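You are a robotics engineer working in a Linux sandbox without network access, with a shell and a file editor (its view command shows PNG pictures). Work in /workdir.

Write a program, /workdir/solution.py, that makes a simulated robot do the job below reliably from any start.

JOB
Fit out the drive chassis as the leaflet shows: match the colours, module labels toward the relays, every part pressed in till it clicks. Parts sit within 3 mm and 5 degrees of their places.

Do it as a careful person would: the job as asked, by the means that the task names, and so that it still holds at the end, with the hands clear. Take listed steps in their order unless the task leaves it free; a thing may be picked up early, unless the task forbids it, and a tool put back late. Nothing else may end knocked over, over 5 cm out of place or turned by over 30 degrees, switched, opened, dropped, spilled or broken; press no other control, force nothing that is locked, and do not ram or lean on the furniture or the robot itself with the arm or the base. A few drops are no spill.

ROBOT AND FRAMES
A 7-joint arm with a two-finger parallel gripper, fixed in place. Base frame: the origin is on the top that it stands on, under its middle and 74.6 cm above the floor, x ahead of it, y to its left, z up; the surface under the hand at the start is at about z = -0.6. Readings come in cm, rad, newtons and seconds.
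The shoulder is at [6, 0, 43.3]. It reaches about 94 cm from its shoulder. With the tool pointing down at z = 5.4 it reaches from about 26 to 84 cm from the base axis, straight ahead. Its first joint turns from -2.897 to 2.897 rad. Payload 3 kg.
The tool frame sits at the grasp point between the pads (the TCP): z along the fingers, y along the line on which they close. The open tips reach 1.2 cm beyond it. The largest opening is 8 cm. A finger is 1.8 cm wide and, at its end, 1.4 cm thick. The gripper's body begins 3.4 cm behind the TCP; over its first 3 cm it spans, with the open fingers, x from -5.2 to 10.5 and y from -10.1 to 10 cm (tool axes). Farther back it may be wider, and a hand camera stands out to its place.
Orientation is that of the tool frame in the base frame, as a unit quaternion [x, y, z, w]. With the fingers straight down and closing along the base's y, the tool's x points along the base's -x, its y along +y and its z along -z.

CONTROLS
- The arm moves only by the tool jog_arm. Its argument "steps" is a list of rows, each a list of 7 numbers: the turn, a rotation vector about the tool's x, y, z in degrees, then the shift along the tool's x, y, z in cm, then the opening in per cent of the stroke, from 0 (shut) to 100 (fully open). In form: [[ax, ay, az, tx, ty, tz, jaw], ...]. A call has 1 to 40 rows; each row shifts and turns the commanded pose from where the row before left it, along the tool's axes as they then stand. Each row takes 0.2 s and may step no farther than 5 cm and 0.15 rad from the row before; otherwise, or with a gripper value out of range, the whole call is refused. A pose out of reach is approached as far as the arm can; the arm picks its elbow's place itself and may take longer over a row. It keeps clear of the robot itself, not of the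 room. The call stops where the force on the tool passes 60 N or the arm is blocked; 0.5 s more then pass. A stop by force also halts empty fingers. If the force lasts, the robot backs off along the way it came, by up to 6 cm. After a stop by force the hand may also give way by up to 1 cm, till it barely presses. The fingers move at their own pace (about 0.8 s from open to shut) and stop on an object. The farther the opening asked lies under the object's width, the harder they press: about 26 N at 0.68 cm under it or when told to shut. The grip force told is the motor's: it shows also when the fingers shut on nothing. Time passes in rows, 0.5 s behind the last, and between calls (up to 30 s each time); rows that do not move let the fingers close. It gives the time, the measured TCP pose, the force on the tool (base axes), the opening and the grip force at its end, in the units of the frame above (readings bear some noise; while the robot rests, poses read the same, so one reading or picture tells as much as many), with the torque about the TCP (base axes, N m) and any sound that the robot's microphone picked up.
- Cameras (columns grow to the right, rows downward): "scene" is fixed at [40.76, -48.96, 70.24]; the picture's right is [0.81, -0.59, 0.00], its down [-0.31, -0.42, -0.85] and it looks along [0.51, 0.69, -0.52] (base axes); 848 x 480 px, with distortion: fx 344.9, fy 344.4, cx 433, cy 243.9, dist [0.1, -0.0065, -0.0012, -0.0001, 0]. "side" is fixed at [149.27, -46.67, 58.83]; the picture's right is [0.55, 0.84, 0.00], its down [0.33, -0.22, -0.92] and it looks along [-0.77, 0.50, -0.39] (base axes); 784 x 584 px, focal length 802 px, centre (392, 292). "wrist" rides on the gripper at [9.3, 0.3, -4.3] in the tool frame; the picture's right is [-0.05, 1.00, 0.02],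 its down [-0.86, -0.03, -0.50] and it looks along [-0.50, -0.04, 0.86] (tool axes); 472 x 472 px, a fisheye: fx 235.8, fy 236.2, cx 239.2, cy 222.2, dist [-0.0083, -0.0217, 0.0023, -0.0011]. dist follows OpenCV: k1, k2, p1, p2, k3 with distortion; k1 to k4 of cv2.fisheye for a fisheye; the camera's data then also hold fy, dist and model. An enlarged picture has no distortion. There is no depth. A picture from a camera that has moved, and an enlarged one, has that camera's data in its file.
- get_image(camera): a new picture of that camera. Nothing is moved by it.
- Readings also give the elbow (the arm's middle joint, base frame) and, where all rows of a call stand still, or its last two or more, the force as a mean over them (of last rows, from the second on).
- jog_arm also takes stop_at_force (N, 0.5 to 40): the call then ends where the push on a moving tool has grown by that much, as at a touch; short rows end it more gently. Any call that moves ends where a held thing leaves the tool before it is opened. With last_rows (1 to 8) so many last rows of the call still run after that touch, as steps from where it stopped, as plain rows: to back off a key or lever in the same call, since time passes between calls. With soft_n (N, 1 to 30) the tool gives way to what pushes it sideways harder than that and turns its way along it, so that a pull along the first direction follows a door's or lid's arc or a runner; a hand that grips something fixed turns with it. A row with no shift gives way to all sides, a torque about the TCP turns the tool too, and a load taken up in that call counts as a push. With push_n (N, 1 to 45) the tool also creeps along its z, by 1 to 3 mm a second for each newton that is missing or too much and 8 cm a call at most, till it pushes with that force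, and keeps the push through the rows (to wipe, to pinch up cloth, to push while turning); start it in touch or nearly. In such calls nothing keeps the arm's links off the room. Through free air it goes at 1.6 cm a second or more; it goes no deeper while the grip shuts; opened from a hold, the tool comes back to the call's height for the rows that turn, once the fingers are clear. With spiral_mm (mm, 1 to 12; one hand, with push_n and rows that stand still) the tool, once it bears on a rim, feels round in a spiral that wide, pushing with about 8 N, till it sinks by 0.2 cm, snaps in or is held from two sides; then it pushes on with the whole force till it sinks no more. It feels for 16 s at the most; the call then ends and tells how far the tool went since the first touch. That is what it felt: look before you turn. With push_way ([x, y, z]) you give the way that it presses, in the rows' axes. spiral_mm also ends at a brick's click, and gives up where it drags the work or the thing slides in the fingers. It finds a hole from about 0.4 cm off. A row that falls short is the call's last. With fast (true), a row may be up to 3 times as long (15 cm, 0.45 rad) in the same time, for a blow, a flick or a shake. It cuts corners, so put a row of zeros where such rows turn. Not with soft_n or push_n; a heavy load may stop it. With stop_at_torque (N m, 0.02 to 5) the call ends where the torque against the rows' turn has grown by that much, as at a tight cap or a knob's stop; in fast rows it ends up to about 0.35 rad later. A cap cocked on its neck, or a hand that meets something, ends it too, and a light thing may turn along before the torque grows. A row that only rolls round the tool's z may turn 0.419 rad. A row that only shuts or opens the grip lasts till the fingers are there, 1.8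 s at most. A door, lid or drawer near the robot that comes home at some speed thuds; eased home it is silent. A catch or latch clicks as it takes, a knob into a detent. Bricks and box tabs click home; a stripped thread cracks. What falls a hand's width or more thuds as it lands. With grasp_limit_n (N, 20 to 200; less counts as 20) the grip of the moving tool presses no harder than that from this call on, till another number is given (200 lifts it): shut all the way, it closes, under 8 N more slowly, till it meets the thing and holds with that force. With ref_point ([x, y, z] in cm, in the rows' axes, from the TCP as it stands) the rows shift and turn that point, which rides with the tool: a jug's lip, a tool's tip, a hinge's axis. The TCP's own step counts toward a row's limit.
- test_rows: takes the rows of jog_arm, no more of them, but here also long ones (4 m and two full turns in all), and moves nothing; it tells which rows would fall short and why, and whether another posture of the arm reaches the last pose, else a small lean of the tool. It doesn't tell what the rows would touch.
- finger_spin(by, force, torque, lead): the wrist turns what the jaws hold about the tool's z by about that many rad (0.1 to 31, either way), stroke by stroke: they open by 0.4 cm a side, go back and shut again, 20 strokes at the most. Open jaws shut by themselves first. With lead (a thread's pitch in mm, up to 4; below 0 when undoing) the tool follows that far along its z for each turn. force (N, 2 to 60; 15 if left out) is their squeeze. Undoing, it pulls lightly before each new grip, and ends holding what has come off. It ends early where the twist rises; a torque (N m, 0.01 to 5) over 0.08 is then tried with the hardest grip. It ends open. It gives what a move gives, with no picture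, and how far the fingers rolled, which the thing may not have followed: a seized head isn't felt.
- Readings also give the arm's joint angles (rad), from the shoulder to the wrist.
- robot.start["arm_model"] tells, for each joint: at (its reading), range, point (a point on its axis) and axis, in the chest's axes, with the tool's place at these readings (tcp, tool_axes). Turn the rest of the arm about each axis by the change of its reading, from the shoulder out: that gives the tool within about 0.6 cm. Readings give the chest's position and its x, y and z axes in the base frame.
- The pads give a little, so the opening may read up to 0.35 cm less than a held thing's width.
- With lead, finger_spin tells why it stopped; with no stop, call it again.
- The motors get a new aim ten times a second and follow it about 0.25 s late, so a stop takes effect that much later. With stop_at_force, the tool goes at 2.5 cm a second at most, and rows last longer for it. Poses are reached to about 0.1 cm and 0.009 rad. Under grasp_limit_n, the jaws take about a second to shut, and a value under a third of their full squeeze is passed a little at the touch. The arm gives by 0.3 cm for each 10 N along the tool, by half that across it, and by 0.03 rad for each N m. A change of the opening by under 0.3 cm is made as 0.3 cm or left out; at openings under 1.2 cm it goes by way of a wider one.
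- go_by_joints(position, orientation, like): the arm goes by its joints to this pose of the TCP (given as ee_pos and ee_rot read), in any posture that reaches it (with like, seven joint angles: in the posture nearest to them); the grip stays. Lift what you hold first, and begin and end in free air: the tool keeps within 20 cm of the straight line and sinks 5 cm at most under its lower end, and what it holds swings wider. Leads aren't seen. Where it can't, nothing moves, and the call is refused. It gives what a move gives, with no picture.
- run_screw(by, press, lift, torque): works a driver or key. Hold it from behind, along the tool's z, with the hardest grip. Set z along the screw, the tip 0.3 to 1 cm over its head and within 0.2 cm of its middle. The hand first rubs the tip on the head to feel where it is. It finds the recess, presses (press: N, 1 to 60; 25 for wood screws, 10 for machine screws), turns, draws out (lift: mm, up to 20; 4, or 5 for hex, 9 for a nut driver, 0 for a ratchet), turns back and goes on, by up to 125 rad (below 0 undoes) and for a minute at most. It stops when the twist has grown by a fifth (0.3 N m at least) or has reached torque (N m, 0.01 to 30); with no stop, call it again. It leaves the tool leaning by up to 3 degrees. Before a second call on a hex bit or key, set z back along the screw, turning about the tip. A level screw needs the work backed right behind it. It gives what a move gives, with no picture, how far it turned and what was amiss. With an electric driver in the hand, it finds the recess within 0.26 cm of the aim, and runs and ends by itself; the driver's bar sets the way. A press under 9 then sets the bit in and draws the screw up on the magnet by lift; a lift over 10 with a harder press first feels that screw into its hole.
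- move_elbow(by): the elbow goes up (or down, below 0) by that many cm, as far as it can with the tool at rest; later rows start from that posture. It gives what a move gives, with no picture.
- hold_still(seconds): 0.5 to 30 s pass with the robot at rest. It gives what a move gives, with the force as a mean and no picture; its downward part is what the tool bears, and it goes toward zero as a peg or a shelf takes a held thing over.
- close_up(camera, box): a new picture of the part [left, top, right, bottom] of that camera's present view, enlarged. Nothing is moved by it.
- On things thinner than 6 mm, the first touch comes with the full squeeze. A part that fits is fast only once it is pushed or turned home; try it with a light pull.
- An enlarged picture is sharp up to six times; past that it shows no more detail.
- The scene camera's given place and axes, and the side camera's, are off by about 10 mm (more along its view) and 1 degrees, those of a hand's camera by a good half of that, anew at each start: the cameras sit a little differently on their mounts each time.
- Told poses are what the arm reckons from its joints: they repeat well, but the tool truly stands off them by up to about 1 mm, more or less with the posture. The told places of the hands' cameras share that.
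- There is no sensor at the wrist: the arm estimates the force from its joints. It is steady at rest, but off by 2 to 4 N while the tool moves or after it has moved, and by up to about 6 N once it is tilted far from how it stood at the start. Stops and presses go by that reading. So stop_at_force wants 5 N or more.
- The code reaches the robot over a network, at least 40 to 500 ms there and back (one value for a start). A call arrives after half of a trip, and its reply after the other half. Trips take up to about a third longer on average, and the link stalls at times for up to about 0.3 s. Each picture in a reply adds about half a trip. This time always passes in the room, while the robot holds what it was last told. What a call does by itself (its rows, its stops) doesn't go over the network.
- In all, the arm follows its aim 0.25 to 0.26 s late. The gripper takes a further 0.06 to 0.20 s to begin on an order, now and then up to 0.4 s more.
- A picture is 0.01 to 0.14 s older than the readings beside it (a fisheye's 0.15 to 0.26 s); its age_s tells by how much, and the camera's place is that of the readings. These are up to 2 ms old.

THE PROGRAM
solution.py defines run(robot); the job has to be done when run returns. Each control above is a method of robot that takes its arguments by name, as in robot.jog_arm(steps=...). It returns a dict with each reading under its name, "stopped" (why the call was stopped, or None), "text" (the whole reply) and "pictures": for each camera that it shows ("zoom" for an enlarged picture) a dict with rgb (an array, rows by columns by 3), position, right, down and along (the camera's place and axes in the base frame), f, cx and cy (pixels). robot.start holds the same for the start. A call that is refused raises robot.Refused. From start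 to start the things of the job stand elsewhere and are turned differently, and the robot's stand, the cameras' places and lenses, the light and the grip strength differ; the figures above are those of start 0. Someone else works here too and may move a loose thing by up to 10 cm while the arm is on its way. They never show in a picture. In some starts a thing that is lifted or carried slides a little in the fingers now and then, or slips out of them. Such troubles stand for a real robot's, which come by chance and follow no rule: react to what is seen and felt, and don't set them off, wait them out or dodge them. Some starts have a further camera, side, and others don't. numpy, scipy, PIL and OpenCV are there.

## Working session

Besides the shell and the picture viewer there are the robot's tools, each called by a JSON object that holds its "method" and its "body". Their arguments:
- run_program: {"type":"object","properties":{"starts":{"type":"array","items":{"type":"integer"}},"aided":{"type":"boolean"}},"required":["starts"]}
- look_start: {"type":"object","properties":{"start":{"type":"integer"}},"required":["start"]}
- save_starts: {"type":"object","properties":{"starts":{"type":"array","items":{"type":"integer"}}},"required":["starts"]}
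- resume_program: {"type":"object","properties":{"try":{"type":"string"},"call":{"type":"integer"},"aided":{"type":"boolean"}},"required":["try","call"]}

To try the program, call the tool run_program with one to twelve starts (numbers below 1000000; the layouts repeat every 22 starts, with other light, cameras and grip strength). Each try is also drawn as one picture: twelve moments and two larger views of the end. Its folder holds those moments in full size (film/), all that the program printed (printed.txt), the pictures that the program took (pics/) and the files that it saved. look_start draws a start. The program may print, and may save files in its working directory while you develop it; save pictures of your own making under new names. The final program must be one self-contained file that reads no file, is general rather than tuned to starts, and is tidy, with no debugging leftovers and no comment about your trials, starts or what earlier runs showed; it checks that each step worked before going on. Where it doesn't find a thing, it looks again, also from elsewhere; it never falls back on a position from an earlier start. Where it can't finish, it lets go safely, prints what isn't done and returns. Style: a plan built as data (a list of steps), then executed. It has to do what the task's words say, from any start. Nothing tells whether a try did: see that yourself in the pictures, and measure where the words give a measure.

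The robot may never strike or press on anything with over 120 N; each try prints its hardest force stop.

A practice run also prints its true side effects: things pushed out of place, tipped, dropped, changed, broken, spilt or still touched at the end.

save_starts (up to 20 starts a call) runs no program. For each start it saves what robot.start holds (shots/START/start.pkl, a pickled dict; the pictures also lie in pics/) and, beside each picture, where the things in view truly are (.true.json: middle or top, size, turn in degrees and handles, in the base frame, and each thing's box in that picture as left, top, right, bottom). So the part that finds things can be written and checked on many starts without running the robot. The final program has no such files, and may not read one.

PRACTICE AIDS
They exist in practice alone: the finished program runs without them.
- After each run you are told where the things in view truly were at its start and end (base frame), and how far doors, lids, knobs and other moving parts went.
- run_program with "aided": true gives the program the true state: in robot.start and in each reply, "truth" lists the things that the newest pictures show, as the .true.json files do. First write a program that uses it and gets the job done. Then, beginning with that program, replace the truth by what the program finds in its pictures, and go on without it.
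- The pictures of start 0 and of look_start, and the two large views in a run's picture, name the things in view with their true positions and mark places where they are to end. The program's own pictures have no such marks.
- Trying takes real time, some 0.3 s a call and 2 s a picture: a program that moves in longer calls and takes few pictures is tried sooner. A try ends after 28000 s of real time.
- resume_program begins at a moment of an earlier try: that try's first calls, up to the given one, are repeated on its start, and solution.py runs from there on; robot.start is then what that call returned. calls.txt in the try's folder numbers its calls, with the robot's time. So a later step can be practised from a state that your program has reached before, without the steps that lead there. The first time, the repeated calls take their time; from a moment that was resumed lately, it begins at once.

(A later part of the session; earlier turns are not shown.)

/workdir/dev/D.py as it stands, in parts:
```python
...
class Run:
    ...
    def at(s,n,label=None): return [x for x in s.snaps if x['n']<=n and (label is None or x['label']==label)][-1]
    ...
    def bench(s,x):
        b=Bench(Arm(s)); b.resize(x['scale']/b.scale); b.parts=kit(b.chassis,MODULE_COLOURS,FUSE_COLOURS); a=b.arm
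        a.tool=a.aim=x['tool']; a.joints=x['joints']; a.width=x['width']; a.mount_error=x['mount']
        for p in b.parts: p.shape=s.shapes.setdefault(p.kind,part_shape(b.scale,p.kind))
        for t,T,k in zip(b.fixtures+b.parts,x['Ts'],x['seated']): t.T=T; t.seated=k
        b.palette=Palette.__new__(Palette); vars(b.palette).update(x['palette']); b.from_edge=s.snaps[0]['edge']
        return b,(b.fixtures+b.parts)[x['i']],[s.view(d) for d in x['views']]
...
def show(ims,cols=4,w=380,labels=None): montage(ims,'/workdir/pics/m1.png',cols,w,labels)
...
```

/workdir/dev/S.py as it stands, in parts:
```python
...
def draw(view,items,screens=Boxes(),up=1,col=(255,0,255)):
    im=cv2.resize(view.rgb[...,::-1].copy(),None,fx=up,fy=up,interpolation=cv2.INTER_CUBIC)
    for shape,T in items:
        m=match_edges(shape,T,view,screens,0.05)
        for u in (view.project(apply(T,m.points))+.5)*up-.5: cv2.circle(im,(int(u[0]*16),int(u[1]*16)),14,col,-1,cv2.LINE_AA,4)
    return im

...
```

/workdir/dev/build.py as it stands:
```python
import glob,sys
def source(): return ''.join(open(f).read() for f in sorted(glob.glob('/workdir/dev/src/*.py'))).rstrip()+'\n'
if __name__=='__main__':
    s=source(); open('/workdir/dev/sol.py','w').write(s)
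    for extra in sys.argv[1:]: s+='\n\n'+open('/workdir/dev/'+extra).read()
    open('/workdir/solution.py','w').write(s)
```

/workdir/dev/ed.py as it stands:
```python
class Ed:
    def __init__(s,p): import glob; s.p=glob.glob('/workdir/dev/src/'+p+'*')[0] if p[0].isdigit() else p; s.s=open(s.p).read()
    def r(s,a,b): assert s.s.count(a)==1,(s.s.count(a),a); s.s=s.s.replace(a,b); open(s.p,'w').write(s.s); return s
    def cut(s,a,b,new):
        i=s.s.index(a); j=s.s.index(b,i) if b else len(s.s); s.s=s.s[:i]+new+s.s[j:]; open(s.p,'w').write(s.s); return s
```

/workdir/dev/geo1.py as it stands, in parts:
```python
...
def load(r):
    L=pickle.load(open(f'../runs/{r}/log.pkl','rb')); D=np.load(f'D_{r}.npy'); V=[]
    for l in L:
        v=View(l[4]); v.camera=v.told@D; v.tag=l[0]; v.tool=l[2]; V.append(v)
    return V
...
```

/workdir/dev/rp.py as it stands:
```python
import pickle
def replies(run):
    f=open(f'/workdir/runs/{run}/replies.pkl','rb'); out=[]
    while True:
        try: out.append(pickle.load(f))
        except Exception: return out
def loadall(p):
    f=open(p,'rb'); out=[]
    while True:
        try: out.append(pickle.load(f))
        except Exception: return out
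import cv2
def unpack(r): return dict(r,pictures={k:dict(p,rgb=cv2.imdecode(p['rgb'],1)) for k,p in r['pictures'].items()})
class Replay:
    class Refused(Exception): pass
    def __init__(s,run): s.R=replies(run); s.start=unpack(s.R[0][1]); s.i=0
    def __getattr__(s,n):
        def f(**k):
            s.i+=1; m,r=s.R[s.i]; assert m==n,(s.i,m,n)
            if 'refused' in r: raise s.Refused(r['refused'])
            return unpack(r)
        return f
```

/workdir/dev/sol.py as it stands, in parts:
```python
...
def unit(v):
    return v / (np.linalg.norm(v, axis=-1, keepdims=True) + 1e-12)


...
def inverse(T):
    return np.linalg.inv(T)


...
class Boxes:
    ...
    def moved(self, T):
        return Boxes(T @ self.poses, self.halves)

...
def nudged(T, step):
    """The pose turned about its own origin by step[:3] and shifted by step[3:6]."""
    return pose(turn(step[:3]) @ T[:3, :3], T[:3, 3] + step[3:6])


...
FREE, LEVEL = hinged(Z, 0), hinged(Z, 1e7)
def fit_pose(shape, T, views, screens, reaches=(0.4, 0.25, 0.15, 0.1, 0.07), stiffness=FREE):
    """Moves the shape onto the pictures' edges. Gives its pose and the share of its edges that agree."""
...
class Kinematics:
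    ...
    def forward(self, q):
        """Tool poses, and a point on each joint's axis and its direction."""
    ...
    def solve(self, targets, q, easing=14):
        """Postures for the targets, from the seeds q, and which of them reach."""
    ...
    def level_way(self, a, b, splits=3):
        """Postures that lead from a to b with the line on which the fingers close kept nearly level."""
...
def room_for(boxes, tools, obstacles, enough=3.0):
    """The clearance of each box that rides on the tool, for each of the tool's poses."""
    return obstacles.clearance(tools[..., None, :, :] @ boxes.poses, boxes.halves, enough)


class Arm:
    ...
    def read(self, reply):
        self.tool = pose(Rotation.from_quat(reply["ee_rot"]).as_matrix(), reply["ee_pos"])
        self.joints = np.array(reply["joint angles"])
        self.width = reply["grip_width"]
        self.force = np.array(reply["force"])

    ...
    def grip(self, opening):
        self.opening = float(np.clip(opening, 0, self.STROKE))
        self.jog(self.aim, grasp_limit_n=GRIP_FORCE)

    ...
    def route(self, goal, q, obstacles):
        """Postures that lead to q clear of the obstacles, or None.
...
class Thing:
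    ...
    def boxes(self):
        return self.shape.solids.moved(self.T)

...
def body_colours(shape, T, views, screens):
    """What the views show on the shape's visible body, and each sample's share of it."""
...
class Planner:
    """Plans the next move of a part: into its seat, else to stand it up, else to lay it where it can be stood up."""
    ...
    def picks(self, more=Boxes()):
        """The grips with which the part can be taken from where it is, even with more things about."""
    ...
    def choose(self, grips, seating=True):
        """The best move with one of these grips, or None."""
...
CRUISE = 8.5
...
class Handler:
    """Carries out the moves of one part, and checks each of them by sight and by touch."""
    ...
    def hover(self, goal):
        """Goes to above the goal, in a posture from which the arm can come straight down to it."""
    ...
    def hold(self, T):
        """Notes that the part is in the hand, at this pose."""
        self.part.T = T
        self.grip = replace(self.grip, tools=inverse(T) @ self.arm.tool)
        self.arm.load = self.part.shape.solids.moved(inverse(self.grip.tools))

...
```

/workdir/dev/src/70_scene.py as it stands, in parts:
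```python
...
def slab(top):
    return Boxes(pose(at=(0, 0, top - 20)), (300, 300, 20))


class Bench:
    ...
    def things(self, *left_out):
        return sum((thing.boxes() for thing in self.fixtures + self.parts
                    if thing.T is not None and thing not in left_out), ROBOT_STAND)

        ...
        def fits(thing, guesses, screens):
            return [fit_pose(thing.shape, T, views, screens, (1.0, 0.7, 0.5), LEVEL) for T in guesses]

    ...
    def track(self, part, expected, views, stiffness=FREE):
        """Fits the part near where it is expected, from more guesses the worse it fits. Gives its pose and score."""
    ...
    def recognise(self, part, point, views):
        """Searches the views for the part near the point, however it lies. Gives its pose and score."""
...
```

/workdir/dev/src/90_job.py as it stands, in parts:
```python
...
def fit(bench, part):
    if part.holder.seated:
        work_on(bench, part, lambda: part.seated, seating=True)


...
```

```bash
cd /workdir/dev && export OMP_NUM_THREADS=1 OPENBLAS_NUM_THREADS=1 && grep -h "INSPECT orange module" ../runs/017_start142/log.txt | head -5 | cut -c1-130; grep -h "INSPECT blue fuse" ../runs/017_start151/log.txt | head -3 | cut -c1-130; grep -h "INSPECT teal module\|PLAN teal module\|DRAG teal mod" ../runs/016_start144/log.txt | head -8 | cut -c1-130; grep -m1 "truth teal drive" ../runs/017_start144/log.txt; cat > a14.py <<'E'
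from D import *
r=Run('017_start144'); x=r.at(97,'inspect'); b,p,vs=r.bench(x)
T,s=b.recognise(p,np.array([38,18,3.47]),vs); print(T,s,'in leaflet',(inverse(b.leaflet.T)@T)[:3,3],'in tray',(inverse(b.trays[0].T)@T)[:3,3])
sc=b.things(p); print(fit_pose(p.shape,T,vs,sc,(.1,),FREE)[1],b.palette.fits(p.colour,*body_colours(p.shape,T,vs,sc)),[room_for(p.shape.solids[:1],T,t.boxes()).min() for t in b.fixtures],room_for(p.shape.solids[:1],T,slab(b.table)))
show([draw(v,[(p.shape,T)],sc) for v in vs],3,400)
E
python3 a14.py
```

```text
[81] INSPECT orange module [58.5  46.    1.21] 0.09 None
[88] INSPECT orange module [20.   88.5   1.21] 0.23 None
[94] INSPECT orange module [10.   87.5   1.21] 0.24 None
[101] INSPECT orange module [68.5  -9.5   1.21] 0.96 [ 68.9  -10.72   1.05] up[ 1. -0. -0.]
[117] INSPECT blue fuse [104.5  -28.     0.81] 0 None
[125] INSPECT blue fuse [38.5  -4.5   0.81] 0.97 [38.13 -5.09  0.1 ] up[ 1.   -0.01  0.06]
[97] INSPECT teal module [38.   18.    3.48] 0.66 None
[103] INSPECT teal module [38.5  59.5   1.08] 0.09 None
[109] INSPECT teal module [10.5  56.    3.48] 0.01 None
[115] INSPECT teal module [ 8.5  60.    1.08] 0.0 None
[661] INSPECT teal module [38.5  18.    1.08] 0.95 [37.45 18.04  2.27] up[-0.63  0.03  0.77]
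[661] PLAN teal module y-5/-45 o1.6 w6.21>stand:7 tcp[-1.06  0.    1.01] to[60.   22.    4.59] 903
[686] PLAN teal module x+0/+0 o1.6 w2.52>seat:1 tcp[0.  0.8 1.9] to[33.1  48.25  4.29] 944
[0]    truth teal drive module (37.5, 18.0, 2.3) -142.0 39
[[-0.611  0.6   -0.516 37.451]
 [-0.476 -0.799 -0.366 18.023]
 [-0.633  0.023  0.774  2.275]
 [ 0.     0.     0.     1.   ]] 0.9552922294453675 in leaflet [-19.219  -0.825   2.646] in tray [ 6.051 16.028  2.646]
0.9645156523887963 1 [np.float64(0.19870383805701508), np.float64(3.0), np.float64(0.5332905862286093), np.float64(3.0)] [0.125]
```

View /workdir/pics/m1.png

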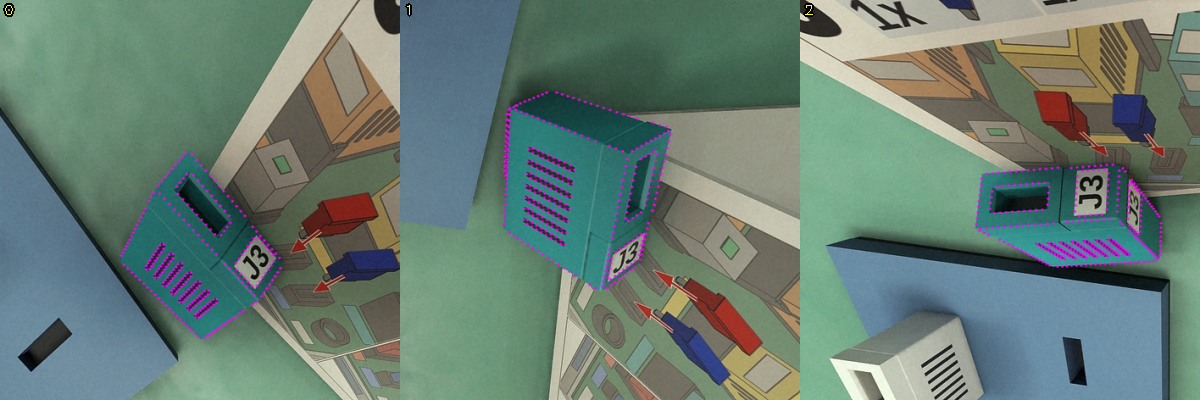

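```bash
cd /workdir/dev && export OMP_NUM_THREADS=1 OPENBLAS_NUM_THREADS=1 && python3 - <<'E'
from ed import Ed
Ed('70').r('''            T, score = max(self.track(part, T, views), self.recognise(part, T[:3, 3], views), key=lambda fit: fit[1])
''','''            fits = [self.recognise(part, near, views) for near in (point, T[:3, 3])]
            T, score = max(self.track(part, T, views), *fits, key=lambda fit: fit[1])
''')
E
python3 build.py h.py && cat > a15.py <<'E'
from D import *
r=Run('sets/017_start149.pkl'); b,p,_=r.bench(r.at(189,'sight')); a=b.arm; pl=Planner(b,p); m=pl.choose(pl.picks()); h=Handler(b,p)
a.read(r.R[194][1]); a.aim=a.tool; a.opening=0; h.grip=m.grip; h.hold(a.tool@inverse(m.grip.tools))
class Rb:
    class Refused(Exception): pass
    def go_by_joints(s,position,like,orientation): print(np.array(position),np.array(like),Rotation.from_quat(orientation).as_matrix()[2]); s.l={'ee_pos':position,'ee_rot':orientation,'joint angles':like,'grip_width':6,'force':[0,0,0],'text':'','stopped':None}; return s.l
    def hold_still(s,**k): return s.l
a.robot=Rb(); t=time.time(); h.hover(m.T@h.grip.tools); print(time.time()-t)
E
python3 a15.py; rm -rf ../runs/01[56]*/pics ../runs/017*/pics; df -h /workdir | tail -1
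```

```text
[57.22   6.68  16.138] [-0.024  0.543  0.051  2.041  0.421  0.973 -2.64 ] [-0.497 -0.002 -0.868]
[57.921  2.243 16.138] [ 0.11   0.672 -0.023  1.797 -0.123  1.286 -1.607] [ 0.069  0.58  -0.812]
[63.403 -4.302 16.138] [ 0.249  0.903 -0.104  1.526 -0.664  1.523 -0.568] [ 0.866 -0.    -0.5  ]
[63.403 -4.302 14.138] [ 0.247  0.947 -0.103  1.504 -0.662  1.506 -0.556] [ 0.866  0.    -0.5  ]
0.15519309043884277
/dev/vda        252G  7.3G   74G   9% /
```

```bash
cd /workdir/dev && export OMP_NUM_THREADS=1 OPENBLAS_NUM_THREADS=1 && grep -n "level_way\|by_way_of" sol.py src/*.py ../solution.py | cut -c1-150; cat >> a15.py <<'E'
A,B=np.array([-0.024,0.543,0.051,2.041,0.421,0.973,-2.64]),np.array([0.249,0.903,-0.104,1.526,-0.664,1.523,-0.568])
print(a.holding,a.opening,a.width); print(np.array(a.model.level_way(A,B)))
E
python3 a15.py | tail -7; grep -n "def nudged" -A6 src/10*
```

```text
sol.py:613:    def level_way(self, a, b, splits=3):
sol.py:621:        return self.level_way(a, middle, splits - 1) + self.level_way(middle, b, splits - 1)
sol.py:711:        def by_way_of(*stops):
sol.py:713:            stops = [posture for a, b in legs for posture in (self.model.level_way(a, b) if self.holding else [b])]
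sol.py:721:        if way := by_way_of():
sol.py:729:                if way := by_way_of(*stops):
src/40_arm.py:99:    def level_way(self, a, b, splits=3):
src/40_arm.py:107:        return self.level_way(a, middle, splits - 1) + self.level_way(middle, b, splits - 1)
src/40_arm.py:197:        def by_way_of(*stops):
src/40_arm.py:199:            stops = [posture for a, b in legs for posture in (self.model.level_way(a, b) if self.holding else [b])]
src/40_arm.py:207:        if way := by_way_of():
src/40_arm.py:215:                if way := by_way_of(*stops):
../solution.py:613:    def level_way(self, a, b, splits=3):
../solution.py:621:        return self.level_way(a, middle, splits - 1) + self.level_way(middle, b, splits - 1)
../solution.py:711:        def by_way_of(*stops):
../solution.py:713:            stops = [posture for a, b in legs for posture in (self.model.level_way(a, b) if self.holding else [b])]
../solution.py:721:        if way := by_way_of():
../solution.py:729:                if way := by_way_of(*stops):
[63.403 -4.302 14.138] [ 0.247  0.947 -0.103  1.504 -0.662  1.506 -0.556] [ 0.866  0.    -0.5  ]
0.15851259231567383
True 0 6
[[-0.038  0.481  0.072  2.271  0.232  0.463 -2.209]
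 [ 0.105  0.484 -0.057  2.303 -0.173  0.35  -1.521]
 [ 0.264  0.629 -0.179  2.077 -0.58   0.658 -0.799]
 [ 0.249  0.903 -0.104  1.526 -0.664  1.523 -0.568]]
```

```bash
cd /workdir/dev && export OMP_NUM_THREADS=1 OPENBLAS_NUM_THREADS=1 && python3 - <<'E'
from ed import Ed
a=Ed('40')
a.cut('    def level_way','\n\ndef room_for','''    def halfway(self, a, b):
        """A posture between these two in which the line on which the fingers close is level."""
        T = self.forward((a + b)[None] / 2)[0][0]
        level = nudged(T, np.r_[np.arcsin(T[2, 1].clip(-1, 1)) * unit(np.cross(Z, T[:3, 1])), 0 * Z])
        return self.solve(level[None], (a + b) / 2, 0)[0][0]

    def level_way(self, a, b, splits=3):
        """Postures that lead from a to b with that line kept nearly level."""
        slopes = np.abs(self.forward(np.linspace(a, b, 9))[0][:, 2, 1])
        if splits == 0 or slopes.max() < max(slopes[0], slopes[-1]) + 0.12:
            return [b]
        middle = self.halfway(a, b)
        return self.level_way(a, middle, splits - 1) + self.level_way(middle, b, splits - 1)
''')
a.r("middle = (first + last) / 2","middle = self.model.halfway(first, last)")
E
python3 build.py h.py && python3 a15.py | head -9; cat > a16.py <<'E'
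# re-route all recorded carries
from D import *
from multiprocessing import Pool
C=pickle.load(open('carries.pkl','rb'))
def one(nm):
    r=Run(f'sets/{nm}.pkl'); out=[]
    for c in C:
        if c['run']!=nm or c['lost']: continue
        x=r.at(c['n'])
        if x['label']!='sight': continue
        b,p,_=r.bench(dict(x,views=[])); a=b.arm; a.read(r.R[c['n']-3][1]); a.load=p.boxes().moved(inverse(a.tool)); a.read(r.R[c['n']-1][1]); a.opening=0
        q=c['q'][-1]; w=a.route(a.model.forward(q[None])[0][0],q,b.things(p)+slab(b.table+CRUISE))
        if w is None: print('NONE',nm,c['n']); continue
        T=np.concatenate([a.model.forward(np.linspace(u,v,7))[0] for u,v in zip([a.joints]+w,w)])
        T0=np.concatenate([a.model.forward(np.linspace(u,v,7))[0] for u,v in zip(c['q'],c['q'][1:])])
        out.append((np.degrees(np.arcsin(np.abs(T[:,2,1]).max())),len(w),len(c['q'])-1,T[:,2,3].max(),T0[:,2,3].max()))
    return out
o=sum(Pool(2).map(one,sorted({c['run'] for c in C}),1),[]); print(len(o)); print(np.percentile(o,[50,75,90,97,100],axis=0).round(1))
E
python3 a16.py
```

```text
[57.22   6.68  20.138] [-0.022  0.457  0.044  2.054  0.41   1.041 -2.613] [-0.497 -0.002 -0.868]
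[57.412  2.56  17.913] [-0.019  0.379  0.05   2.293  0.225  0.541 -2.188] [-0.146 -0.    -0.989]
[57.96   1.998 17.649] [ 0.104  0.38  -0.056  2.325 -0.186  0.432 -1.512] [ 0.099 -0.    -0.995]
[60.517 -0.379 16.1  ] [ 0.245  0.53  -0.157  2.101 -0.586  0.74  -0.822] [ 0.461 -0.    -0.887]
[63.403 -4.302 20.138] [ 0.251  0.821 -0.102  1.561 -0.669  1.561 -0.595] [ 0.866 -0.    -0.5  ]
[63.403 -4.302 14.138] [ 0.247  0.947 -0.103  1.504 -0.662  1.506 -0.556] [ 0.866  0.    -0.5  ]
0.3437225818634033
True 0 6
[[-0.038  0.481  0.072  2.271  0.232  0.463 -2.209]multiprocessing.pool.RemoteTraceback: 
"""
Traceback (most recent call last):
  File "/workdir/dev/a16.py", line 11, in one
    b,p,_=r.bench(dict(x,views=[])); a=b.arm; a.read(r.R[c['n']-3][1]); a.load=p.boxes().moved(inverse(a.tool)); a.read(r.R[c['n']-1][1]); a.opening=0
                                                                                                                 ~~~~~~^^^^^^^^^^^^^^^^^^
  File "/workdir/dev/sol.py", line 659, in read
    self.tool = pose(Rotation.from_quat(reply["ee_rot"]).as_matrix(), reply["ee_pos"])
                                        ~~~~~^^^^^^^^^^
KeyError: 'ee_rot'
"""

The above exception was the direct cause of the following exception:

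Traceback (most recent call last):
  File "/workdir/dev/a16.py", line 18, in <module>
    o=sum(Pool(2).map(one,sorted({c['run'] for c in C}),1),[]); print(len(o)); print(np.percentile(o,[50,75,90,97,100],axis=0).round(1))
          ~~~~~~~~~~~^^^^^^^^^^^^^^^^^^^^^^^^^^^^^^^^^^^^^
KeyError: 'ee_rot'
```

```bash
cd /workdir/dev && export OMP_NUM_THREADS=1 OPENBLAS_NUM_THREADS=1 && python3 - <<'E'
from ed import Ed
a=Ed('40')
a.cut('    def halfway','    def level_way','''    def halfway(self, a, b):
        """A posture between these two, at their mean height, with the line on which the fingers close level."""
        A, T, B = self.forward(np.linspace(a, b, 3))[0]
        levelling = np.arcsin(T[2, 1].clip(-1, 1)) * unit(np.cross(Z, T[:3, 1]))
        return self.solve(nudged(T, np.r_[levelling, ((A + B) / 2 - T)[2, 3] * Z])[None], (a + b) / 2, 0)[0][0]

''')
Ed('a16.py').r("if x['label']!='sight': continue","if x['label']!='sight' or any('ee_pos' not in r.R[c['n']-k][1] for k in (1,3)): continue")
E
python3 build.py h.py && python3 a15.py | head -7; python3 a16.py
```

```text
[57.22   6.68  16.138] [-0.024  0.543  0.051  2.041  0.421  0.973 -2.64 ] [-0.497 -0.002 -0.868]
[57.378  2.757 16.138] [-0.032  0.424  0.066  2.282  0.235  0.512 -2.209] [-0.155 -0.    -0.988]
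[57.921  2.243 16.138] [ 0.099  0.419 -0.049  2.319 -0.167  0.4   -1.531] [ 0.085 -0.    -0.996]
[60.475 -0.083 16.138] [ 0.249  0.526 -0.16   2.106 -0.568  0.73  -0.831] [ 0.449 -0.    -0.894]
[63.403 -4.302 16.138] [ 0.249  0.903 -0.104  1.526 -0.664  1.523 -0.568] [ 0.866 -0.    -0.5  ]
[63.403 -4.302 14.138] [ 0.247  0.947 -0.103  1.504 -0.662  1.506 -0.556] [ 0.866  0.    -0.5  ]
0.16798114776611328
596
[[ 0.7  2.   3.  14.3 14.5]
 [ 3.4  5.   4.  15.  15.7]
 [ 5.   6.   4.  16.  18.1]
 [ 6.2  7.   5.  17.9 18.8]
 [11.3  8.   6.  22.  22.9]]
```

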